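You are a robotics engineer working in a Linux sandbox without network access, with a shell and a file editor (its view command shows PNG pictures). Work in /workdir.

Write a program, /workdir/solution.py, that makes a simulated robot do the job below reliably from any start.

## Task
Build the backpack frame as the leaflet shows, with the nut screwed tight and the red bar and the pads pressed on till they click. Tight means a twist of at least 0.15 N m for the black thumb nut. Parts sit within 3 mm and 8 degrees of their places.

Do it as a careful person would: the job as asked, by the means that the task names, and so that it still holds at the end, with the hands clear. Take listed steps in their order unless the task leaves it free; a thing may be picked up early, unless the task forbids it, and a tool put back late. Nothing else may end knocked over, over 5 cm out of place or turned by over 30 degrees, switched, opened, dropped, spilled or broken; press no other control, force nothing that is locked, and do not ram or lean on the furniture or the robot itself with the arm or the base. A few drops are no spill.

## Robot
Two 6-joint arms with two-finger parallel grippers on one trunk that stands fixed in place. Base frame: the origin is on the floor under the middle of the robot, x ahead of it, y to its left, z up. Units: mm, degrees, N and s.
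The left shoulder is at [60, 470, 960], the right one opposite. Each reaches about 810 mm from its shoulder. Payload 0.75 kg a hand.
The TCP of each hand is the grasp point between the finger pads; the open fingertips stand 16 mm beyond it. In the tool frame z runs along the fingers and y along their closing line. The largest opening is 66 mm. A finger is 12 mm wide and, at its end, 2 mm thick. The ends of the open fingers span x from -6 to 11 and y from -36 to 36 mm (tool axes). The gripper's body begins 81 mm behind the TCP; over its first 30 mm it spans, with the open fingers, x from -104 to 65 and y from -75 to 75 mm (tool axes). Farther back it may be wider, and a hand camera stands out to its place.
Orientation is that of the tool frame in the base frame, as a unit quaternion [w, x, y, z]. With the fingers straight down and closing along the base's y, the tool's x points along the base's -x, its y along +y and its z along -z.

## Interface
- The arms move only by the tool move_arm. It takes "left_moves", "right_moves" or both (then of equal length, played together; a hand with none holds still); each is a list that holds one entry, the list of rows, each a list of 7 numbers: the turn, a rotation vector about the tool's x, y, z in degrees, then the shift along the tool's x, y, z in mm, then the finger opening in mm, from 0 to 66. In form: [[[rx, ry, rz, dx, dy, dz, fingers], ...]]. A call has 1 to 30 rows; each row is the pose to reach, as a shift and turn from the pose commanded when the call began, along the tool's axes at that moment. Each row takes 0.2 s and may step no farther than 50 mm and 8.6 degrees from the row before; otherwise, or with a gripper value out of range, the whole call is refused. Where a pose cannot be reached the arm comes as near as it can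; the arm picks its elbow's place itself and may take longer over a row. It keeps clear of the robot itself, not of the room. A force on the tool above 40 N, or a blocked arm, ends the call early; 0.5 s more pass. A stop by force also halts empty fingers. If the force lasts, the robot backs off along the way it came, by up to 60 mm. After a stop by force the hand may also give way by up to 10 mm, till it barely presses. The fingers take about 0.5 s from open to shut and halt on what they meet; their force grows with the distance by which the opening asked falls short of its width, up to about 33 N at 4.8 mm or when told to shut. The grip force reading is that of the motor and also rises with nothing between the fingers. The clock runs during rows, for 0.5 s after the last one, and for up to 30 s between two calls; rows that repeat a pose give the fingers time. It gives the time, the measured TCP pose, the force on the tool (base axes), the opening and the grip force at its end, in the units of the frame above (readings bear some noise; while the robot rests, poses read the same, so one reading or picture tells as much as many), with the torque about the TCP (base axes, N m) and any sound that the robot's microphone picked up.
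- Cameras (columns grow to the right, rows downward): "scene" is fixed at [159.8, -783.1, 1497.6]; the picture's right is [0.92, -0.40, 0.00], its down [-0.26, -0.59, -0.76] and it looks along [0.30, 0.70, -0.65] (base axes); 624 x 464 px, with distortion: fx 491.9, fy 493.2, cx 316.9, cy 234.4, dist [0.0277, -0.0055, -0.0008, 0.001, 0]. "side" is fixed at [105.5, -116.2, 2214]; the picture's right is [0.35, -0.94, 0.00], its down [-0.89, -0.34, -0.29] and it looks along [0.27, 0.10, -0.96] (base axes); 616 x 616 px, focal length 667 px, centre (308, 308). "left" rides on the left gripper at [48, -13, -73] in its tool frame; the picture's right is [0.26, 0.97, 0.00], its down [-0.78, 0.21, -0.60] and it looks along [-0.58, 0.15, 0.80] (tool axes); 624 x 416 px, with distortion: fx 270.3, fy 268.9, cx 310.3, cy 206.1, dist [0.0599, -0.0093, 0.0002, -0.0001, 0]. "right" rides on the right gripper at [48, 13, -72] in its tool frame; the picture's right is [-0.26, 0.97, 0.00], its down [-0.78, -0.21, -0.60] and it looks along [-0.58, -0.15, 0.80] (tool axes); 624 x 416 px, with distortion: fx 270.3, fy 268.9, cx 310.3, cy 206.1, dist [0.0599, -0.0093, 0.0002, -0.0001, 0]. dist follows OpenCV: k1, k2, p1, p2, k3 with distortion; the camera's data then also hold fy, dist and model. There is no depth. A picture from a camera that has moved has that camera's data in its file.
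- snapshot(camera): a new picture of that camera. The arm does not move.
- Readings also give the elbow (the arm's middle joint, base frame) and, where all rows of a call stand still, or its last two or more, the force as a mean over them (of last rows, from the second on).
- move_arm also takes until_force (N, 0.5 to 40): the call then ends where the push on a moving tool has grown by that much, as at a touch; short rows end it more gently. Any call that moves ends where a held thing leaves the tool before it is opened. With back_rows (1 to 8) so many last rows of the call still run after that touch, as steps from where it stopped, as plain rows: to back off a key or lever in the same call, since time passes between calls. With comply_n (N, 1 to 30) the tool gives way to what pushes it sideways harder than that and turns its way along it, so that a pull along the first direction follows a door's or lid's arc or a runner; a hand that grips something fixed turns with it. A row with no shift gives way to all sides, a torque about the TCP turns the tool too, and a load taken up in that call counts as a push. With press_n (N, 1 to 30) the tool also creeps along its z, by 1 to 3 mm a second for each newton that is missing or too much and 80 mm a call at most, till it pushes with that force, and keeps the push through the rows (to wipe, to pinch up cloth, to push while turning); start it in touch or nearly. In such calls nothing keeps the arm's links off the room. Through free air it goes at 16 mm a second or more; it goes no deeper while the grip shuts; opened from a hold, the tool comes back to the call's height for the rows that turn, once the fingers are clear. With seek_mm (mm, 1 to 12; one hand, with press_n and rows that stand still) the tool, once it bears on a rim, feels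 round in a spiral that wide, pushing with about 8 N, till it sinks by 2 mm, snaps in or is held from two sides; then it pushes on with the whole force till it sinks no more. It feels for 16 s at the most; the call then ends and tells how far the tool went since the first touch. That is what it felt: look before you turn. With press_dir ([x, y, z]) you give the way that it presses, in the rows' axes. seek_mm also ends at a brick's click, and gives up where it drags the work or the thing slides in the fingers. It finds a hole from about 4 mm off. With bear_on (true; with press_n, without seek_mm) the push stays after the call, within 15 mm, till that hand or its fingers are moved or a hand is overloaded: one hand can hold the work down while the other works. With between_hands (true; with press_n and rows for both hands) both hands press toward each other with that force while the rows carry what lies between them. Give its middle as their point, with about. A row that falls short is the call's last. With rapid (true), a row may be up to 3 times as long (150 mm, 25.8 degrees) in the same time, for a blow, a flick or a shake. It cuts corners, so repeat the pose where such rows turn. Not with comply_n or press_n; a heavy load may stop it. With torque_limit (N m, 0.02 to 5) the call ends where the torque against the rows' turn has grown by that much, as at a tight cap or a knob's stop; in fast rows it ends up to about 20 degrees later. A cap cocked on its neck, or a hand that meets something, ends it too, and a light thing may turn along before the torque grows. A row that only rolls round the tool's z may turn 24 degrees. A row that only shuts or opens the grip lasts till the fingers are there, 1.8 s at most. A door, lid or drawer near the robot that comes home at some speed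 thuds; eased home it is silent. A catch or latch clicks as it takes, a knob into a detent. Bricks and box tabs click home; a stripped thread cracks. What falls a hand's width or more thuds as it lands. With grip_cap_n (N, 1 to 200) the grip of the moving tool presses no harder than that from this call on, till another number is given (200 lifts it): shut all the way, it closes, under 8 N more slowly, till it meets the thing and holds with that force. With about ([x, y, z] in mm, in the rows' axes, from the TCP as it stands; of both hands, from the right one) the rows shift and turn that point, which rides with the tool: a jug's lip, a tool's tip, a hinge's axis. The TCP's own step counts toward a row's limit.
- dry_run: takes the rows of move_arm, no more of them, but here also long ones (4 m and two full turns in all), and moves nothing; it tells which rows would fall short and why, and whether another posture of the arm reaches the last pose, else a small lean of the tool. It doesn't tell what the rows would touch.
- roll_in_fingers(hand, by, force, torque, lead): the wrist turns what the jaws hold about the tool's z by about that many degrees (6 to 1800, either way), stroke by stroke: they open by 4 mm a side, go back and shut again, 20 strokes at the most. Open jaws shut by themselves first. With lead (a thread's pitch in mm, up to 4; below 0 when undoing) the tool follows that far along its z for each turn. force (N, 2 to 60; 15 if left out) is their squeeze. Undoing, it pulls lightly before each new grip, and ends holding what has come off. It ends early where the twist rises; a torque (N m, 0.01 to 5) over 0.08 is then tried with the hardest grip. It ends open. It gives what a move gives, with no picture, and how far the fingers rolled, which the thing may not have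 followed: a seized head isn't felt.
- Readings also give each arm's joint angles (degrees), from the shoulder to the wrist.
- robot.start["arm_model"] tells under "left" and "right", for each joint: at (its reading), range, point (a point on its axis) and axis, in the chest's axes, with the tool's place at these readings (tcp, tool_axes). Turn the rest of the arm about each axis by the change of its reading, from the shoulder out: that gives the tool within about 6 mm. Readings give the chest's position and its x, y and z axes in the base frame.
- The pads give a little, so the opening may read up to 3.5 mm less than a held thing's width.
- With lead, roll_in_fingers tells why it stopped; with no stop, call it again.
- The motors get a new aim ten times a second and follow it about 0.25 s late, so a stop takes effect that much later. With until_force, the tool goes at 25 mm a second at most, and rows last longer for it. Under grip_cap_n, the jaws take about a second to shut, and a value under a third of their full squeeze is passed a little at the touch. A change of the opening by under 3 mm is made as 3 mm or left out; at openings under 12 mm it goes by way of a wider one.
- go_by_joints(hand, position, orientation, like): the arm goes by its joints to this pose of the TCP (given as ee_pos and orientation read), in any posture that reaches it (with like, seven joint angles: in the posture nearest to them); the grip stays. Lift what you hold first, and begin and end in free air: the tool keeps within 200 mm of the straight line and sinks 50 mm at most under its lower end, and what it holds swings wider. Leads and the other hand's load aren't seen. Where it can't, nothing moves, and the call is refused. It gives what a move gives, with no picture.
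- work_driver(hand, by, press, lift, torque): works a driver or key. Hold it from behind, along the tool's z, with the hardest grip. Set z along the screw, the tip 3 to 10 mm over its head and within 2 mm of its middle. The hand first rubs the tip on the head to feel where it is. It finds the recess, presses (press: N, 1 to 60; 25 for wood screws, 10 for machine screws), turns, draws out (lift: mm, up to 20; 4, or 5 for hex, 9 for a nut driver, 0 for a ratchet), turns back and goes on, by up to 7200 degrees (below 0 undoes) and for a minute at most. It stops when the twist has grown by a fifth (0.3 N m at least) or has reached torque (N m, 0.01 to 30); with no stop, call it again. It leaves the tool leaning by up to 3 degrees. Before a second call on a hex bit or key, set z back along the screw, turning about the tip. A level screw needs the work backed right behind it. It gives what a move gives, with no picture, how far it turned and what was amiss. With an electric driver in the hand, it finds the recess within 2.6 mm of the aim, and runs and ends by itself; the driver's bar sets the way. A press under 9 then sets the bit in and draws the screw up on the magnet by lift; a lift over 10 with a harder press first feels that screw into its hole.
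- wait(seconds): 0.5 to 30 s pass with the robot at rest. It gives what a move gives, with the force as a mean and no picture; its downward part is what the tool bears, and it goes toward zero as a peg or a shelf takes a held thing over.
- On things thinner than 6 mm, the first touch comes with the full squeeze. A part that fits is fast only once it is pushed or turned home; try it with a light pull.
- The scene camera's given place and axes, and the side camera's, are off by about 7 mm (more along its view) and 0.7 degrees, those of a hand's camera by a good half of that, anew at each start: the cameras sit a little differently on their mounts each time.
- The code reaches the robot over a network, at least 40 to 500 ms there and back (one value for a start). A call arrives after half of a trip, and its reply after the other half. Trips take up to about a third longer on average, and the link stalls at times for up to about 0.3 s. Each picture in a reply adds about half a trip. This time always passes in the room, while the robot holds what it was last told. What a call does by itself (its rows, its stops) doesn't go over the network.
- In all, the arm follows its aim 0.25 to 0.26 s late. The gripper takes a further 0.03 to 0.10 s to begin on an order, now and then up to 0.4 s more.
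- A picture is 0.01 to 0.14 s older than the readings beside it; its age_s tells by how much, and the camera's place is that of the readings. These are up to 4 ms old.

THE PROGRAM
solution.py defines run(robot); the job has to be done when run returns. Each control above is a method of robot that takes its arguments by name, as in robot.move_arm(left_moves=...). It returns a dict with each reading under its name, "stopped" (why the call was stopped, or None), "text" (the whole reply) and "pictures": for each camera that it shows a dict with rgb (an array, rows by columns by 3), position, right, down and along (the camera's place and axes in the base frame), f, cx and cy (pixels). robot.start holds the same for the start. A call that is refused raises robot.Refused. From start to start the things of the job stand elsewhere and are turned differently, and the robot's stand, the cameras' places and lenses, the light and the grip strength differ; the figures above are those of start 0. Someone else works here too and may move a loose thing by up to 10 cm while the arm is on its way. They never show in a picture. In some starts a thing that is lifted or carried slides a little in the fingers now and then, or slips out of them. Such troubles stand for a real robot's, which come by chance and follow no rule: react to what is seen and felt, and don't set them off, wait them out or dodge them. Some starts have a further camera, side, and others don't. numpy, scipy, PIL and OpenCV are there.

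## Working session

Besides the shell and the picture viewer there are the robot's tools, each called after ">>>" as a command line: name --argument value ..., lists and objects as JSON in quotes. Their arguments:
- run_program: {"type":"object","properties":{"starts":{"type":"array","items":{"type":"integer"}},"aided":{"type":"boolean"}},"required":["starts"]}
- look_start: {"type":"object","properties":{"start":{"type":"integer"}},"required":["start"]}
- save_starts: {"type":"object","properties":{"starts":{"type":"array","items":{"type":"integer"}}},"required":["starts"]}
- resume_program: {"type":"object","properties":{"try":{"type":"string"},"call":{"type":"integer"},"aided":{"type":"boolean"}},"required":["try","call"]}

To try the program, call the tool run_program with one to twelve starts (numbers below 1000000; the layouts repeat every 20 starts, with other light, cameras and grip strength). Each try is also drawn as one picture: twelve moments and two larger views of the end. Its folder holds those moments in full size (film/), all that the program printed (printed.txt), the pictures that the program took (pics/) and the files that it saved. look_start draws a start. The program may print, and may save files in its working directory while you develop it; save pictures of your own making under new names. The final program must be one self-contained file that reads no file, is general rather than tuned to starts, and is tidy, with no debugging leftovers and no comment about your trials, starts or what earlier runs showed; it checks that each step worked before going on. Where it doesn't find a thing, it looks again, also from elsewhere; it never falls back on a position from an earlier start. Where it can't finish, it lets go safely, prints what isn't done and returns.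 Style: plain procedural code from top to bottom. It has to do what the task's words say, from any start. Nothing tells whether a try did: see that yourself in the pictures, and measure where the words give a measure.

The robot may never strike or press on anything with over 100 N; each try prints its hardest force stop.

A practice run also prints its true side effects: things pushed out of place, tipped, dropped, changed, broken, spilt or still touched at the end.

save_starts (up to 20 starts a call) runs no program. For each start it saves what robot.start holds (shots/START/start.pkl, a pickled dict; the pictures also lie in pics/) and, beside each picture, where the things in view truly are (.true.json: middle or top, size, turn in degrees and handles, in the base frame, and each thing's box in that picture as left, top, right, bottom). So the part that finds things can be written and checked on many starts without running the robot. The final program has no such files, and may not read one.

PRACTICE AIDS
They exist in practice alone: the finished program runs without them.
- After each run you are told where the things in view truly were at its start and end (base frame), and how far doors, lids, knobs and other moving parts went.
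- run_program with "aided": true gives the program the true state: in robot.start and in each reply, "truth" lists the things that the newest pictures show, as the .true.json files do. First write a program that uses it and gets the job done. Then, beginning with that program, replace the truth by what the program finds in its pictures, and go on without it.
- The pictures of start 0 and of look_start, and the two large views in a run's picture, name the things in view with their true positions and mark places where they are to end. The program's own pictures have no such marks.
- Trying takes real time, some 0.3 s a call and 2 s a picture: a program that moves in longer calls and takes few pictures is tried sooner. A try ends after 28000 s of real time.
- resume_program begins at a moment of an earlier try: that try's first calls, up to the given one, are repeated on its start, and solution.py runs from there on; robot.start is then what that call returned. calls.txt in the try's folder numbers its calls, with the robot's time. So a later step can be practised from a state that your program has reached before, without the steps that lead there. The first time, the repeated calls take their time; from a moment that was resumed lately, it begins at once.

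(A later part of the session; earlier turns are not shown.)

```bash
cd /workdir; cat src/10_geometry.py src/20_arms.py src/30_shapes.py
```

```text
"""Builds the backpack frame: two stays, the red bar, the hip plate, the nut and three pads.

The hand cameras find every part by fitting its outline.  The frame sheet doubles as the
target on which both arms are calibrated, and it is slid to wherever the arm at work reaches it.
Units are mm, degrees and N; poses are 4 x 4 matrices.
"""
import cv2
import numpy as np
from scipy.sparse import coo_matrix, csgraph
from scipy.spatial import ConvexHull
from scipy.spatial.transform import Rotation

UP = np.array([0.0, 0.0, 1.0])
FINGERS_DOWN = np.diag([-1.0, 1.0, -1.0])
HANDS = ("left", "right")


class Trouble(Exception):
    """The job cannot be finished."""


class Mishap(Exception):
    """A step went wrong and is worth another try."""


class Awkward(Mishap):
    """A part has to be laid down and taken anew."""


# ---------------------------------------------------------------- poses

def turn(v):
    return cv2.Rodrigues(np.radians(np.asarray(v, float)))[0]


def turn_of(R):
    return Rotation.from_matrix(R).as_rotvec(degrees=True)


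def pose(p=(0, 0, 0), R=None):
    T = np.eye(4)
    T[:3, 3] = p
    if R is not None:
        T[:3, :3] = R
    return T


def flat(x, y, z, yaw):
    return pose((x, y, z), turn((0, 0, yaw)))


def inv(T):
    return pose(-T[:3, :3].T @ T[:3, 3], T[:3, :3].T)


def apply(T, P):
    return np.asarray(P, float) @ T[:3, :3].T + T[:3, 3]


def twist(x):
    return pose(x[:3], turn(x[3:]))


def untwist(T):
    return np.r_[T[:3, 3], turn_of(T[:3, :3])]


def raised(T, height):
    return pose(height * UP) @ T


def wrap(angle, period=360):
    return (angle + period / 2) % period - period / 2


def heading(v):
    return np.degrees(np.arctan2(v[1], v[0]))


def yaw_of(T):
    return heading(T[:3, 0])


def tilt_of(T):
    return np.degrees(np.arccos(np.clip(T[2, 2], -1, 1)))


def levelled(T):
    return flat(*T[:3, 3], yaw_of(T))


def hand_pose(p, yaw, lean=0.0, toward=None):
    """Fingers down at p, the camera looking toward yaw, the fingers swung out by lean."""
    a = np.radians(yaw if toward is None else toward)
    return pose(p, turn(lean * np.array([np.sin(a), -np.cos(a), 0])) @ turn((0, 0, yaw)) @ FINGERS_DOWN)


def lean_and_yaw(T):
    """A hand's orientation as a level rotation vector after a turn about the vertical."""
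    axis = np.cross(-UP, T[:3, 2])
    size = np.linalg.norm(axis)
    lean = axis / max(size, 1e-9) * np.degrees(np.arctan2(size, -T[2, 2]))
    return lean, heading((turn(-lean) @ T[:3, :3] @ FINGERS_DOWN)[:, 0])


# ---------------------------------------------------------------- the arms' model

UPPER_ARM, FOREARM, HAND_LENGTH = 305.9, 300.0, 200.0
SHOULDER_END = 80.3      # the upper arm's farthest swing from the vertical
JOINT_GIVE = np.array([0.145, 0.145, 0.14, 0.6, 0.6, 0.6])     # degrees per N m
ARM = {}                 # per hand: what was commanded, what is read, the camera's mount, the load
WORLD = {}               # the calibration and where the things are

# The calibration vector holds, for each arm, the joints' offsets and sag, the shift and tilt of
# its foot and the error of its camera's mount; then the sheet's x, y, z and yaw.
ARM_SPREAD = np.r_[1.5, 1, 1, 2.5, 2, 2.5, 0, .05, .12, .5, .5, 0, 4, 3, 2, .3, .4, 0, .3, .3, .3, .25, .25, .2]
SHEET_AT = slice(48, 52)


def arm_slice(hand):
    return slice(0, 24) if hand == "left" else slice(24, 48)


def links(hand, q):
    """Points and axes of the six joints, and the tool's pose, for the joint angles q."""
    shoulder = ARM[hand]["shoulder"]
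    waist = turn((0, 0, q[0]))
    elbow = shoulder + UPPER_ARM * (waist @ turn((0, q[1], 0)))[:, 2]
    forearm = waist @ turn((0, q[1] + q[2], 0))
    wrist = elbow + FOREARM * forearm[:, 2]
    rolled = forearm @ turn((0, 0, q[3]))
    R = rolled @ turn((0, q[4], 0)) @ turn((0, 0, q[5]))
    points = np.array([shoulder, shoulder, elbow, wrist, wrist, wrist])
    axes = np.array([UP, waist[:, 1], waist[:, 1], forearm[:, 2], rolled[:, 1], R[:, 2]])
    return points, axes, pose(wrist + HAND_LENGTH * R[:, 2], R)


def forward(hand, q):
    return links(hand, q)[2]


def joints(hand, T):
    """Joint angles for a tool pose; out of reach, those of the stretched arm."""
    w = T[:3, 3] - HAND_LENGTH * T[:3, 2] - ARM[hand]["shoulder"]
    c = np.clip((w @ w - UPPER_ARM ** 2 - FOREARM ** 2) / (2 * UPPER_ARM * FOREARM), -1, 1)
    bend = np.degrees(np.arccos(c))
    swing = heading((w[2], np.hypot(w[0], w[1]))) - heading((UPPER_ARM + FOREARM * c, FOREARM * np.sqrt(1 - c * c)))
    M = (turn((0, 0, heading(w))) @ turn((0, swing + bend, 0))).T @ T[:3, :3]
    return np.array([heading(w), swing, bend, heading(M[:, 2]), np.degrees(np.arccos(np.clip(M[2, 2], -1, 1))),
                     heading((-M[2, 0], M[2, 1]))])


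def weight_torques(hand, q):
    points, axes, T = links(hand, q)
    masses = (((points[1] + points[2]) / 2, 0.8), ((points[2] + points[3]) / 2, 0.8), (apply(T, (-5, 0, -130)), 0.9))
    moments = np.array([[(c[1] * m, -c[0] * m, m) for c, m in masses[first:]] + [(0, 0, 0)] * first
                        for first in (0, 0, 1, 2, 2, 2)]).sum(1)
    about = moments[:, :2] - moments[:, 2:] * np.c_[points[:, 1], -points[:, 0]]
    return -0.00981 * (about * axes[:, :2]).sum(1)


def true_pose(hand, q, calibration=None):
    """Where the tool truly is when its joints read q."""
    c = (WORLD["x"] if calibration is None else calibration)[arm_slice(hand)]
    foot = pose(ARM[hand]["shoulder"])
    return foot @ twist(c[12:18]) @ inv(foot) @ forward(hand, q + c[:6] + c[6:12] * weight_torques(hand, q))


def joints_for(hand, T):
    """What the joints read when the tool truly is at T."""
    c = WORLD["x"][arm_slice(hand)]
    foot = pose(ARM[hand]["shoulder"])
    q = joints(hand, foot @ inv(twist(c[12:18])) @ inv(foot) @ T) - c[:6]
    q -= c[6:12] * weight_torques(hand, q)
    q[5] = wrap(q[5])
    return q


def mount(hand, calibration=None):
    c = (WORLD["x"] if calibration is None else calibration)[arm_slice(hand)]
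    return twist(c[18:]) @ ARM[hand]["mount"]


def tool(hand):
    return true_pose(hand, ARM[hand]["read"])


def sheet_pose(calibration=None):
    return flat(*(WORLD["x"] if calibration is None else calibration)[SHEET_AT])


def slack(hand, T):
    """Degrees that the tightest joint has to spare at T; below zero the pose is not to be used."""
    q = joints_for(hand, T)
    return min(SHOULDER_END - 2 - q[1], (q[2] - 14) / 2, (150 - q[2]) / 2, (q[4] - 15) / 2, (120 - q[4]) / 2,
               (168 - abs(q[5])) / 2, (110 - abs(q[3])) / 2)


# ---------------------------------------------------------------- moving

def quaternion_pose(p, q):
    return pose(p, Rotation.from_quat([q[1], q[2], q[3], q[0]]).as_matrix())


def note(reply):
    """Keeps a reply's readings."""
    for hand in HANDS:
        arm = ARM[hand]
        arm["read"] = joints(hand, quaternion_pose(reply[hand + "_ee_pos"], reply[hand + "_orientation"]))
        arm["width"] = reply[hand + "_gripper_width"]
        arm["torque"] = np.array(reply[hand + "_wrist_torque"])
    WORLD["heard"] += str(reply.get("heard") or "")


def trail(hand, q, way):
    """How far joints that came from the direction way (+1 or -1) rest from their command."""
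    load = weight_torques(hand, q)
    sag = np.array([0, 0.14, 0.13, 0.6, 0, 0]) * load
    return sag - way * np.array([0.14, 0.03 + 0.1 * abs(load[1]), 0.42, 0.18, 0.25, 0.2])


def send(robot, hand, commands, opening=None, rest=1):
    """Runs the arm through joint commands."""
    arm = ARM[hand]
    if opening is not None:
        arm["opening"] = float(opening)
    commands = [within_limits(q) for q in list(commands) + [commands[-1]] * rest]
    for first in range(0, len(commands), 30):
        part = commands[first:first + 30]
        start = inv(forward(hand, arm["command"]))
        steps = [untwist(start @ forward(hand, q)) for q in part]
        rows = [[*map(float, s[3:]), *map(float, s[:3]), arm["opening"]] for s in steps]
        reply = robot.move_arm(**{hand + "_moves": [rows]})
        note(reply)
        arm.update(command=part[-1], lost=bool(reply["stopped"]) or "out of reach" in reply["text"])
        if arm["holds"] and arm["width"] < arm["holds"]["gripped"] - 4:
            raise Mishap(f"the {arm['holds']['name']} slipped out of the fingers")
        if arm["lost"]:
            raise Mishap(f"the {hand} arm stopped short")


def anchor(robot, hand):
    """After a stop, gives the arm an absolute command where it stands, so that its command is known again."""
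    arm = ARM[hand]
    if not arm["lost"]:
        return
    q = within_limits(arm["read"] - trail(hand, arm["read"], np.zeros(6)))
    T = forward(hand, q)
    x, y, z, w = Rotation.from_matrix(T[:3, :3]).as_quat()
    try:
        note(robot.go_by_joints(hand=hand, position=T[:3, 3].tolist(), orientation=[w, x, y, z]))
    except robot.Refused:
        q = arm["read"]
    arm.update(command=q, way=np.zeros(6), lost=False)


def within_limits(q):
    return np.clip(q, (-170, -80, 7, -170, 3, -173), (170, SHOULDER_END, 165, 170, 124, 173))


def path(hand, goal, step):
    """Poses on the way to the true pose goal: the wrist goes straight, the yaw the way the joint allows."""
    start, q0, q1 = tool(hand), ARM[hand]["read"], joints_for(hand, goal)
    (lean0, yaw0), (lean1, yaw1) = lean_and_yaw(start), lean_and_yaw(goal)
    expected = (q1[0] - q0[0]) - (q1[5] - q0[5])
    spin = expected + wrap(yaw1 - yaw0 - expected)
    wrist0, wrist1 = (T[:3, 3] - HAND_LENGTH * T[:3, 2] for T in (start, goal))
    span = max(np.linalg.norm(goal[:3, 3] - start[:3, 3]), np.linalg.norm(wrist1 - wrist0))
    count = int(max(span / step, (abs(spin) + np.linalg.norm(lean1 - lean0)) / min(6, step / 2))) + 1
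    out = []
    for t in np.arange(1, count + 1) / count:
        R = turn(lean0 + t * (lean1 - lean0)) @ turn((0, 0, yaw0 + t * spin)) @ FINGERS_DOWN
        p = wrist0 + t * (wrist1 - wrist0) + HAND_LENGTH * R[:, 2]
        p[2] = start[2, 3] + t * (goal[2, 3] - start[2, 3])
        out.append(pose(p, R))
    return out


def follow(robot, hand, poses, opening=None):
    """Leads the tool through these true poses, with each joint's sag and friction allowed for."""
    arm = ARM[hand]
    begin, way = arm["read"], arm["way"]
    extra = (begin - arm["command"] - trail(hand, begin, way)) * np.abs(way)
    extreme, commands = begin, []
    for q in (joints_for(hand, T) for T in poses):
        going = np.abs(q - extreme) > 0.06
        way = np.where(going, np.sign(q - extreme), way)
        extreme = np.where(going, q, extreme)
        kept = np.clip(extra, -0.8, 0.8) * np.clip(1.2 - np.abs(q - begin) / 12, 0, 1) * (way == arm["way"])
        commands.append(q - trail(hand, q, way) - kept)
    arm["way"] = way
    send(robot, hand, commands, opening)


def move(robot, hand, goal, step=25.0, opening=None):
    anchor(robot, hand)
    follow(robot, hand, path(hand, goal, step), opening)


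def miss_of(hand, goal, point=(0, 0, 0), onward=-UP):
    """How far a point of the tool is from where it should be, across and along onward, and the turn in degrees."""
    now = tool(hand)
    d = apply(now, point) - apply(goal, point)
    return np.linalg.norm(np.cross(d, onward)), d @ onward, np.linalg.norm(turn_of(now[:3, :3] @ goal[:3, :3].T))


def settle(robot, hand, goal, side=0.8, point=(0, 0, 0), onward=-UP, opening=None):
    """Runs up to a near goal again and again, every joint from the side it will go on from, till it is met."""
    arm = ARM[hand]
    anchor(robot, hand)
    q, back = joints_for(hand, goal), joints_for(hand, pose(-7 * onward) @ goal)
    if np.abs(back - arm["read"]).max() > 4:
        move(robot, hand, pose(-7 * onward) @ goal, 8, opening)
    way = np.where(q >= back, 1.0, -1.0)
    back -= way * np.array([0.2, 0.2, 0.3, 0.4, 0.4, 0.4])
    behind = trail(hand, q, way)
    for stroke in range(14):
        send(robot, hand, [back - trail(hand, q, -way)] * 2 + list(np.linspace(back, q, 4) - behind), opening)
        arm["way"] = way
        across, along, angle = miss_of(hand, goal, point, onward)
        if across < side + 0.08 * stroke and abs(along) < 1.2 + 0.25 * stroke and angle < 0.8 + 0.05 * stroke:
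            return
        behind += (arm["read"] - q) * (0.8 if stroke == 0 else 0.35)


def go_on(robot, hand, start, goal, step=3.0):
    """Carries a settled command on from start to goal; as no joint turns back, the tool keeps its line."""
    change = joints_for(hand, goal) - joints_for(hand, start)
    count = int(np.linalg.norm((goal - start)[:3, 3]) / step) + 1
    send(robot, hand, ARM[hand]["command"] + np.outer(np.arange(1, count + 1) / count, change))


def bearing_down(hand, force):
    """What to add to the joint commands so that the soft arm presses straight down with this force."""
    points, axes, T = links(hand, ARM[hand]["read"])
    return JOINT_GIVE * (np.cross(axes, T[:3, 3] - points) @ (-force * UP)) / 1000


def set_fingers(robot, hand, opening):
    anchor(robot, hand)
    send(robot, hand, [ARM[hand]["command"]], opening)
    return ARM[hand]["width"]

# ---------------------------------------------------------------- shapes

def ring(a, b, r, z, at=(0, 0)):
    """Corners of a rounded a x b rectangle at height z."""
    arc = np.radians(np.linspace(0, 90, 7)) if r > 0 else np.zeros(1)
    corners = [np.c_[sx * (a / 2 - r) + r * np.cos(arc + k * np.pi / 2), sy * (b / 2 - r) + r * np.sin(arc + k * np.pi / 2)]
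               for k, (sx, sy) in enumerate(((1, 1), (-1, 1), (-1, -1), (1, -1)))]
    return np.c_[np.vstack(corners) + at, np.full(4 * len(arc), z)]


def disc(d, z, at=(0, 0), n=24):
    w = np.arange(n) * 2 * np.pi / n
    return np.c_[at[0] + d / 2 * np.cos(w), at[1] + d / 2 * np.sin(w), np.full(n, z)]


def solid(look, *rings, unseen=None):
    """A convex piece; look names the contrast at its outline, unseen picks edges that show none."""
    V = np.vstack(rings)
    hull = ConvexHull(V)
    faces = hull.equations[:, :3]
    pairs = [(np.delete(tri, k), faces[[i, j]]) for i, (tri, beside) in enumerate(zip(hull.simplices, hull.neighbors))
             for k, j in enumerate(beside) if j > i and faces[i] @ faces[j] < 0.99999]
    ends, normals = np.array([p[0] for p in pairs]), np.array([p[1] for p in pairs])
    keep = ~unseen(V[ends]) if unseen else np.ones(len(ends), bool)
    return dict(look=look, V=V, ends=ends[keep], normals=normals[keep], planes=np.unique(hull.equations.round(5), axis=0))


def box(look, a, b, low, high, at=(0, 0), r=0, unseen=None):
    return solid(look, ring(a, b, r, low, at), ring(a, b, r, high, at), unseen=unseen)


def mark(look, V):
    """A flat figure on a top face."""
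    V = np.asarray(V, float)
    ends = np.c_[np.arange(len(V)), np.roll(np.arange(len(V)), -1)]
    ends = ends[np.linalg.norm(V[ends[:, 1]] - V[ends[:, 0]], axis=1) > 1e-6]
    out = np.cross(V[ends[:, 1]] - V[ends[:, 0]], UP)
    return dict(look=look, V=V, ends=ends, out=out / np.linalg.norm(out, axis=1, keepdims=True))


def sheet_shape():
    """Origin in the middle of the top face, x toward the pegs."""
    def sill(E):
        return (np.abs(E[:, :, 2]).max(1) < 0.01) & (np.abs(E[:, 0, 0] - E[:, 1, 0]) < 0.01)

    shape = [mark("light", ring(300, 180, 22, 0)), box("dark", 7.6, 29.9, 0, 6.9, (-18, 0)),
             solid("dark", disc(32, 0, (-82, 0)), disc(32, 13.1, (-82, 0))),
             solid(None, disc(17, 13, (-82, 0), 8), disc(9, 28, (-82, 0), 8))]
    for s in (-1, 1):
        peg = (122, 28 * s)
        shape += [box("dark", 28.9, 19.3, 0, 15, (-126.6, 62 * s), unseen=sill),
                  box("dark", 21.8, 19.3, 0, 15, (11, 62 * s), unseen=sill), box("dark", 29.9, 7.6, 0, 6.9, (62, 27 * s)),
                  solid("dark", disc(6.9, 0, peg, 12), disc(6.9, 9.6, peg, 12), disc(4.8, 11, peg, 12))]
    return shape


def finger(opening, side, back):
    """Corners of one finger from its tip to the tool's z = back."""
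    tip = np.array([[-1.67, 0, 15.7], [8.28, 0, 15.7], [8.28, 1.78, 15.7], [-1.67, 1.78, 15.7]])
    far = np.array([[-14.21, 3.42, -20], [15.52, 3.42, -20], [15.52, 17.19, -20], [-14.21, 17.19, -20]])
    return (np.vstack([tip, tip + (15.7 - back) / 35.7 * (far - tip)]) + (0, opening / 2, 0)) * (1, side, 1)


def knuckle(opening, side):
    a = np.radians(np.arange(-30, 121, 15))
    x, z = np.r_[13.5 + 15 * np.cos(a), 22.5, -15, -15], np.r_[-52.5 + 15 * np.sin(a), -75, -75, -52.5]
    return np.vstack([np.c_[x, np.full(len(x), side * (opening / 2 + y)), z] for y in (14, 26)])


def stay_shape():
    rings = [disc(d, x, (0, 5), 16)[:, [2, 0, 1]] for d, x in ((6.8, -125), (9.55, -121.8), (9.55, 121.8), (6.8, 125))]
    return [solid("copper", *rings)]


def bar_shape():
    """The arrow points along -y."""
    top = np.vstack([ring(155.8, 33.9, 0, 16)[:2], ring(155.8, 33.9, 4.5, 16)[14:]])
    return [mark("red", top), mark("white", [(0, -10.6, 16), (15.9, 9.9, 16), (-15.9, 9.9, 16)]), box(None, 154, 32, 0, 15.9)]


def plate_shape():
    slots = [mark("hole", ring(6.25, 26, 0, 5, (x, 0))) for x in (-66, 66)]
    return [box("teal", 169.3, 47.5, 0, 5, r=18), mark("hole", ring(15.3, 15.3, 0, 5))] + slots


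def nut_shape():
    return [solid("black", disc(25.1, 0.3), disc(25.1, 10.7), disc(23, 11.7)), mark("dark", disc(8.5, 11.7, n=12))]


def pad(a, b, height, r, edge):
    """What all pads share, with the shape and the top face for these measures."""
    levels = ((1.9, 0), (0, 2.8), (0, height - edge), (0.3 * edge, height - 0.3 * edge), (edge, height))
    return dict(shape=[solid("foam", *[ring(a - 2 * inset, b - 2 * inset, r - inset, z) for inset, z in levels])],
                top=mark("darker", ring(a - 0.3 * edge, b - 0.3 * edge, r - 0.15 * edge, height - edge / 2)),
                corner=10, colour="dark", hand="left", lies=747)


# Each kind of part has its origin in the middle of its underside and x along its length.
# lies: the usual height of the underside; tips: how far above the underside the fingertips take it.
KINDS = {
    "stay": dict(shape=stay_shape(), size=(250, 10, 10), corner=0, colour="copper", count=2, hand="right", lies=756, tips=1.5),
    "bar": dict(shape=bar_shape(), size=(156, 34, 16), corner=2, colour="red", count=1, hand="left", lies=747, tips=5),
    "plate": dict(shape=plate_shape(), size=(170, 48, 5), corner=18, colour="teal", count=1, hand="left", lies=755, tips=-3),
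    "lumbar pad": dict(pad(73.8, 46.0, 21.6, 10.0, 3.4), size=(74, 46, 22), count=1, tips=6),
    "shoulder pad": dict(pad(65.3, 31.3, 17.4, 9.5, 2.3), size=(66, 32, 18), count=2, tips=5),
    "nut": dict(shape=nut_shape(), size=(25, 25, 12), corner=12.5, colour="dark", count=1, hand="left", lies=746, tips=3.5),
}
# The turn of a round part about its own axis cannot be seen.
UNSEEN_TURN = {"stay": 3, "nut": 5}
SHEET = dict(shape=sheet_shape(), size=(300, 180, 3), corner=22, colour="sheet", lies=740)
```

```bash
cd /workdir; cat src/40_vision.py src/45_maps.py
```

```text
# ---------------------------------------------------------------- fitting outlines in pictures

# Mixes of red, green and blue that are higher inside a piece than around it.
CONTRAST = dict(dark=[(-.33, -.33, -.33)], darker=[(-.6, -.6, -.6)], light=[(1, 0, 0)], white=[(0, 1, 0)], red=[(1, -1.3, 0)], teal=[(-1.1, 0, 1)],
                hole=[(1, -.5, -.5), (0, -.5, -.5)], copper=[(1, 0, -1.4)], foam=[(0, -.6, .3), (1.6, -2.4, .8), (-1.1, 0, 1.1)],
                black=[(0, -1, 0), (1, -1, 0), (-.7, 0, .7)])
CONTRAST["near foam"] = CONTRAST["foam"] + [(-.6, -.6, -.6), (.6, .6, .6)]     # close up, the fuzzy rim may be the lighter side


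def project(view, P):
    x, y = P[..., 0] / P[..., 2], P[..., 1] / P[..., 2]
    k1, k2, p1, p2, k3 = view["dist"]
    r = np.minimum(x * x + y * y, 3.0)
    g = 1 + r * (k1 + r * (k2 + r * k3))
    return np.stack([view["f"] * (x * g + 2 * p1 * x * y + p2 * (r + 2 * x * x)) + view["cx"],
                     view["fy"] * (y * g + p1 * (r + 2 * y * y) + 2 * p2 * x * y) + view["cy"]], -1)


def in_sight(view, C):
    """Pixels of the camera-frame points C, and which of them are in the picture and clear of the fingers."""
    uv = project(view, np.maximum(C, (-np.inf, -np.inf, 1)))
    height, width = view["hidden"].shape
    u, v = np.clip(uv[..., 0] + 0.5, 0, width - 1).astype(int), np.clip(uv[..., 1] + 0.5, 0, height - 1).astype(int)
    return uv, (C[..., 2] > 20) & ~view["hidden"][v, u], (v, u)


def hidden_by_fingers(view, camera_on_tool, opening):
    mask = np.zeros(view["rgb"].shape[:2], np.uint8)
    t = np.linspace(0, 1, 12)[:, None, None, None]
    for V in [finger(opening, s, -72) for s in (-1, 1)] + [knuckle(opening, s) for s in (-1, 1)]:
        C = apply(inv(camera_on_tool), (V[:, None] * t + V[None] * (1 - t)).reshape(-1, 3))
        cv2.fillConvexPoly(mask, cv2.convexHull(project(view, C[C[:, 2] > 3]).round().astype(np.int32)), 1)
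    return cv2.dilate(mask, cv2.getStructuringElement(cv2.MORPH_ELLIPSE, (9, 9))) > 0


def view_of(picture, gains=(1, 1, 1)):
    view = dict(picture, dist=np.array(picture.get("dist", np.zeros(5)), float), fy=picture.get("fy", picture["f"]))
    axes = np.array([picture["right"], picture["down"], picture["along"]]).T
    view["told"] = pose(picture["position"], Rotation.from_matrix(axes).as_matrix())
    colour = picture["rgb"].astype(np.float32) * np.float32(gains)
    view["colour"] = colour / np.float32(np.percentile(colour[::4, ::4].mean(2), 90))
    view["hidden"] = np.pad(np.zeros(np.subtract(colour.shape[:2], 8), bool), 4, constant_values=True)
    return view


def entry(piece, eye, P):
    """Where the rays from eye to P (at 1) enter a convex piece; inf where they miss it."""
    a = piece["planes"][:, :3] @ eye + piece["planes"][:, 3]
    b = (P - eye) @ piece["planes"][:, :3].T
    t = -a / np.where(b == 0, 1e-12, b)
    first, last = np.where(b < 0, t, 0).max(1), np.where(b >= 0, t, np.inf).min(1)
    return np.where(first < last, first, np.inf)


def outline(view, shape, T, others=(), gap=5.0):
    """Samples of the visible outline of a shape at T; others are (shape, pose) that may hide it. Camera frame."""
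    eye, rows = inv(T)[:3, 3], []
    for k, piece in enumerate(shape):
        E = piece["V"][piece["ends"]]
        if "planes" in piece:
            facing = ((eye - E[:, 0])[:, None] * piece["normals"]).sum(2)
            edges, out = np.flatnonzero(facing[:, 0] * facing[:, 1] < 0), piece["normals"].sum(1)
        else:
            edges, out = np.flatnonzero(eye[2] > E[:, 0, 2]), piece["out"]
        if piece["look"] is None or not len(edges):
            continue
        E, C = E[edges], apply(T, E[edges])
        z = np.maximum(C[..., 2], 25)
        length = np.minimum(np.linalg.norm(C[:, 0, :2] / z[:, :1] - C[:, 1, :2] / z[:, 1:], axis=1) * view["f"], 900)
        n = np.maximum(np.round(length / gap), 1).astype(int)
        i = np.repeat(np.arange(len(E)), n)
        t = (np.arange(len(i)) - (np.cumsum(n) - n)[i] + 0.5) / n[i]
        t = t * z[i, 0] / (t * z[i, 0] + (1 - t) * z[i, 1])
        d = E[i, 1] - E[i, 0]
        rows.append(np.c_[E[i, 0] + t[:, None] * d, d, out[edges][i], np.minimum(length / n / gap, 1)[i], np.full(len(i), k), edges[i], t])
    S = np.vstack(rows)
    S = S[in_sight(view, apply(T, S[:, :3]))[1]]
    P, d, owner = S[:, :3], S[:, 3:6] / np.linalg.norm(S[:, 3:6], axis=1, keepdims=True), S[:, 10].astype(int)
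    C, looks = apply(T, P), np.array([str(piece["look"]) for piece in shape])[owner]
    aside = np.cross(d, P - eye)
    aside *= np.sign((aside * S[:, 6:9]).sum(1, keepdims=True)) / (np.linalg.norm(aside, axis=1, keepdims=True) + 1e-9)
    aside *= C[:, 2:] * 2.5 / view["f"]
    clear = np.ones(len(S), bool)
    for k, piece in enumerate(shape):
        if "planes" in piece:
            t = entry(piece, eye, P + aside)
            clear &= (owner == k) | ~((t < 0.98) | np.isfinite(t) & (looks == piece["look"]))
    for other, where in others:
        X = inv(where) @ T
        for piece in other:
            if "planes" in piece:
                t = entry(piece, apply(X, eye), apply(X, np.vstack([P + aside, P - aside]))).reshape(2, -1).min(0)
                clear &= ~((t < 1) | np.isfinite(t) & (looks == piece["look"]))
    uv = project(view, C)
    normal = (project(view, apply(T, P + 0.1 * d)) - uv)[:, ::-1] * (1, -1)
    normal /= np.linalg.norm(normal, axis=1, keepdims=True) + 1e-12
    normal *= np.sign((normal * (project(view, apply(T, P + aside)) - uv)).sum(1, keepdims=True))
    return dict(P=P[clear], uv=uv[clear], normal=normal[clear], weight=S[clear, 9], look=looks[clear], owner=owner[clear], edge=S[clear, 11].astype(int), t=S[clear, 12])


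def slopes(view, o, reach):
    """The fall of contrast along each sample's normal, in half pixels up to reach either way."""
    s = np.arange(-reach - 2, reach + 2.01, 0.5)
    along = o["normal"][:, ::-1] * (-1, 1)
    uv = o["uv"][:, None] + s[:, None] * o["normal"][:, None]
    colour = sum(cv2.remap(view["colour"], np.float32(uv + k * along[:, None]), None, cv2.INTER_LINEAR,
                           borderMode=cv2.BORDER_REPLICATE) for k in (-1, 0, 1))
    fall = (colour[:, :-4] + colour[:, 1:-3] - colour[:, 3:-1] - colour[:, 4:]) / 6
    g = np.zeros(fall.shape[:2], np.float32)
    for look in set(o["look"]):
        g[o["look"] == look] = (fall[o["look"] == look] @ np.transpose(CONTRAST[look])).max(2)
    return s[2:-2], g


def find_edges(view, o, reach):
    """Each sample's distance to the nearest good edge, in pixels, and how clear that edge is."""
    s, g = slopes(view, o, reach)
    peak = np.zeros_like(g)
    peak[:, 1:-1] = np.where((g[:, 1:-1] >= g[:, :-2]) & (g[:, 1:-1] > g[:, 2:]), g[:, 1:-1], 0)
    k = np.clip(np.argmax(np.sqrt(np.maximum(peak, 0)) * np.exp(-0.5 * (s / reach) ** 2), 1), 1, len(s) - 2)
    i = np.arange(len(k))
    a, b, c = g[i, k - 1], g[i, k], g[i, k + 1]
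    return s[k] + 0.25 * np.clip((a - c) / np.minimum(a - 2 * b + c, -1e-9), -1, 1), np.clip((peak[i, k] - 0.02) / 0.06, 0, 1)


def jacobian(view, o, T, x):
    """Pixels along the normals per unit of the twist x, for a shape at T @ twist(x)."""
    base = project(view, apply(T @ twist(x), o["P"]))
    return np.array([((project(view, apply(T @ twist(x + d), o["P"])) - base) * o["normal"]).sum(1)
                     for d in 0.01 * np.eye(6)]).T / 0.01


def rough_twists(view, shape, T, spread, others, keep):
    """The most promising twists, found by trying many against blurred edges."""
    o = outline(view, shape, T, others, gap=7)
    if len(o["P"]) < 8:
        return []
    J, root, rng = jacobian(view, o, T, np.zeros(6)), np.linalg.cholesky(spread), np.random.default_rng(0)
    J = J @ root
    s, g = slopes(view, o, int(np.clip(2.5 * np.linalg.norm(J, axis=1).max(), 6, 70)))
    X = rng.normal(size=(1500, 6))
    for blur, scatter in ((5, 0.35), (3, 0.15), (2, 0.07), (1, 0)):
        soft = cv2.GaussianBlur(cv2.dilate(np.clip(g, 0, 0.2), np.ones((1, 2 * blur + 1))), (0, 1), blur * 1.5)
        k = np.clip(np.round((X @ J.T - s[0]) * 2).astype(int), 0, len(s) - 1)
        best = X[np.argsort(0.001 * (X ** 2).sum(1) - soft[np.arange(len(g)), k] @ o["weight"] / o["weight"].sum())[:25]]
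        X = np.repeat(best, 60, 0) + rng.normal(size=X.shape) * scatter * rng.random((len(X), 1))
    return list(best[:keep] @ root.T)


def refine(view, shape, T, spread, others, x):
    prior = np.linalg.inv(spread)
    for reach in (8, 5, 3, 2, 2):
        o = outline(view, shape, T @ twist(x), others)
        if len(o["P"]) < 8:
            return None
        (off, clear), J, step = find_edges(view, o, reach), jacobian(view, o, T, x), np.zeros(6)
        for scale in (reach, reach / 2, reach / 3, reach / 3):
            w = clear * o["weight"] / (1 + ((off - J @ step) / scale) ** 2) ** 2 / (reach / 2) ** 2
            information = J.T @ (w[:, None] * J) + prior
            step = np.linalg.solve(information, J.T @ (w * off) - prior @ x)
        x = x + step
    met = (np.abs(off - J @ step) < 1.0) * clear * o["weight"]
    return dict(T=T @ twist(x), x=x, met=met.sum(), share=met.sum() / o["weight"].sum(), surprise=x @ prior @ x, o=o, r=off - J @ step, q=clear,
                spread=np.linalg.inv(information))


def fit(view, shape, T, spread, others=(), tries=2):
    """The shape's pose in the camera frame near T, given the covariance spread of its twist; None if out of sight."""
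    starts = [np.zeros(6)] + rough_twists(view, shape, T, spread, others, tries)
    found = [f for f in (refine(view, shape, T, spread, others, x) for x in starts) if f]
    return max(found, key=lambda f: f["met"] * f["share"] - 0.3 * f["surprise"], default=None)


def spread_of(*deviations):
    return np.diag(np.square(deviations, dtype=float))


def carried(spread, T):
    """The covariance of a twist in one frame, seen as a twist of the frame T within it."""
    A = np.array([untwist(inv(T) @ twist(d) @ T) for d in 0.001 * np.eye(6)]).T / 0.001
    return A @ spread @ A.T


# ---------------------------------------------------------------- the table seen from above

CELL, MAP_CORNER, MAP_SIZE = 2.0, np.array([200.0, -760.0]), (350, 760)
MAP_XY = np.stack(np.meshgrid(*map(np.arange, MAP_SIZE), indexing="ij"), -1) * CELL + MAP_CORNER
TABLE, BOARD = 740.0, 8.0    # the height of the mat, and the thickness of the boards on it
MAT_HUE = (-0.37, -0.18)     # log(red / green) and log(blue / green) where the sheet is grey


def hues(colour):
    light = np.log(cv2.GaussianBlur(colour, (0, 0), 0.8) + 0.01)
    return light[..., 0] - light[..., 1], light[..., 2] - light[..., 1]


def white_balance(view, fingers):
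    """The gains that give the mat its usual hue; the grey fingers tell roughly what it looks like in this camera."""
    hue, light = np.dstack(hues(view["colour"])), view["colour"].mean(2)
    expected = np.median(hue[smoothed(fingers, cv2.MORPH_ERODE, 15) & (light < 0.45)], 0) + (-0.4, -0.15)
    mat = (np.abs(hue - expected) < (0.2, 0.2)).all(2) & (light > 0.25)
    a, b = MAT_HUE - (np.median(hue[mat], 0) if mat.sum() > 2000 else expected)
    return np.exp([a, 0, b])


def classes(view):
    """For each colour, a picture that is 1 where it shows."""
    if "classes" not in view:
        a, b = hues(view["colour"])
        mat = (a > -0.6) & (a < -0.16) & (b > -0.35) & (b < -0.04)
        wood = (a > 0.08) & (a < 0.34) & (b > -0.46) & (b < -0.15)
        light = view["colour"].mean(2)
        ground = light[(mat | wood) & ~view["hidden"]]
        light = light / (np.percentile(ground, 65) if len(ground) > 3000 else 0.6)
        grey = np.hypot(a - 0.01, b - 0.02) < 0.15
        copper = cv2.morphologyEx(np.uint8((a > 0.1) & (a < 0.75) & (b < -0.5)), cv2.MORPH_CLOSE, np.ones((7, 7)))
        dark = grey & (light < 1.4) | (light < 0.33) & (np.abs(a) < 0.5) & ~mat
        view["classes"] = dict(mat=mat, wood=wood & (light > 0.5), ground=mat | wood, sheet=grey & (light > 1.05), copper=copper,
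                               red=(a > 0.6) & (b > -0.25), teal=(a < -0.6) & (b > -0.12), dark=dark, darker=dark & (light < 0.95))
    return view["classes"]


def from_above(view, colour, z):
    """The maps of where a view shows the level z, and of where it shows that colour there."""
    T = np.float32(inv(camera(view)) @ pose((0, 0, z)))
    _, seen, pixels = in_sight(view, np.float32(MAP_XY) @ T[:3, :2].T + T[:3, 3])
    return np.uint8([seen, seen & classes(view)[colour][pixels]])


def agreed(views, colour, levels, share, unseen):
    """The map of where more than that share of the views show a colour; unseen stands where none shows anything."""
    seen, shown = sum(from_above(view, colour, z) for view in views for z in levels)
    return np.where(seen > 0, shown > share * seen, unseen)


def footprint(kind, T, grow=0.0):
    a, b, _ = kind["size"]
    return apply(T, ring(a + 2 * grow, b + 2 * grow, max(kind["corner"] + grow, 0), 0))[:, :2]


def painted(outlines):
    """A map that is set inside the convex outlines."""
    image = np.zeros(MAP_SIZE, np.uint8)
    for points in outlines:
        cells = np.round((np.asarray(points)[:, :2] - MAP_CORNER) / CELL)[:, ::-1].astype(np.int32)
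        cv2.fillConvexPoly(image, cv2.convexHull(cells), 1)
    return image > 0


def at_cells(image, xy):
    cells = np.clip(np.round((xy - MAP_CORNER) / CELL).astype(int), 0, np.subtract(MAP_SIZE, 1))
    return image[cells[..., 0], cells[..., 1]]


def likely_places(views, kind, taken, count):
    """Flat poses at which a kind's footprint best matches its colour, away from the outlines taken."""
    a, b, height = kind["size"]
    levels = [kind["lies"] + height * share for share in ((0.3, 0.7) if height > 10 else (0.8,))]
    sheet, shown = painted([] if kind is SHEET else [footprint(SHEET, sheet_pose())]), agreed(views, kind["colour"], levels, 0.7, 0.3)
    if kind["colour"] == "dark":
        shown = np.where(sheet, agreed(views, "darker", levels, 0.7, 0.3), shown)
    shown = np.float32(np.where(painted(taken), 0, shown))
    bare = np.maximum(agreed(views, "ground", levels, 0.3, 0.5), sheet)
    crowded = np.float32(np.maximum(shown, 0.7 - 0.7 * bare))
    reach = int(np.hypot(a, b) / 2 / CELL) + 8
    x, y = np.mgrid[-reach:reach + 1, -reach:reach + 1] * CELL
    best, best_yaw = np.full(MAP_SIZE, -1.0), np.zeros(MAP_SIZE)
    for yaw in np.arange(0, 180, 180 if a == b else np.clip(np.degrees(0.5 * b / a), 2, 8)):
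        c, s, r = np.cos(np.radians(yaw)), np.sin(np.radians(yaw)), kind["corner"]
        out = np.hypot(np.maximum(np.abs(c * x + s * y) - a / 2 + r, 0), np.maximum(np.abs(c * y - s * x) - b / 2 + r, 0)) - r
        inside, around = out <= 0, (out > 3) & (out < 11)
        score = cv2.filter2D(shown, -1, np.float32(inside / inside.sum())) - cv2.filter2D(crowded, -1, np.float32(around / around.sum()))
        best, best_yaw = np.maximum(score, best), np.where(score > best, yaw, best_yaw)
    best[np.linalg.norm(MAP_XY - ARM[views[0]["hand"]]["shoulder"][:2], axis=2) > 800] = -1
    places = []
    while len(places) < count and best.max() > 0.3:
        cell = np.unravel_index(best.argmax(), MAP_SIZE)
        places.append(flat(*MAP_XY[cell], kind["lies"], best_yaw[cell]))
        best[painted([footprint(kind, places[-1], min(8, 0.3 * b))])] = -1
    return places


def smoothed(image, operation, size):
    return cv2.morphologyEx(np.uint8(image), operation, cv2.getStructuringElement(cv2.MORPH_ELLIPSE, (size, size))) > 0


def patches(image, least):
    """The points of each connected patch of at least that area."""
    count, labels = cv2.connectedComponents(np.uint8(image))
    return [MAP_XY[labels == k] for k in range(1, count) if (labels == k).sum() * CELL ** 2 >= least]


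def room_in(image):
    """For each cell, how far it is to the nearest set one."""
    return CELL * cv2.distanceTransform(np.uint8(~image), cv2.DIST_L2, 5)


def map_table(views):
    """Maps the mat, the boards on it, and whatever else a sliding sheet would hit."""
    green = agreed(views, "mat", [TABLE], 0.3, 0.5)
    mat = painted([np.vstack(patches(smoothed(green == 1, cv2.MORPH_OPEN, 7), 4000))])
    wood = smoothed(agreed(views, "wood", [TABLE + BOARD], 0.5, 0), cv2.MORPH_OPEN, 5) & (room_in(~mat) > 16)
    boards = painted([cv2.boxPoints(cv2.minAreaRect(np.float32(points))) for points in patches(smoothed(wood, cv2.MORPH_CLOSE, 31), 8000)])
    movable = painted([footprint(SHEET, sheet_pose(), 12)] + [footprint(part, part["pose"], 14) for part in WORLD["parts"]])
    behind = MAP_XY[..., 0] > sheet_pose()[0, 3]
    other = smoothed(np.where(behind, green < 1, (green == 0) & (room_in(~mat) > 8)) & ~movable, cv2.MORPH_OPEN, 9)
    WORLD.update({"mat": mat, "by boards": room_in(boards) < 6, "fixed": boards | other,
                  "room aloft": room_in(other & mat & (room_in(boards) > 25))})
```

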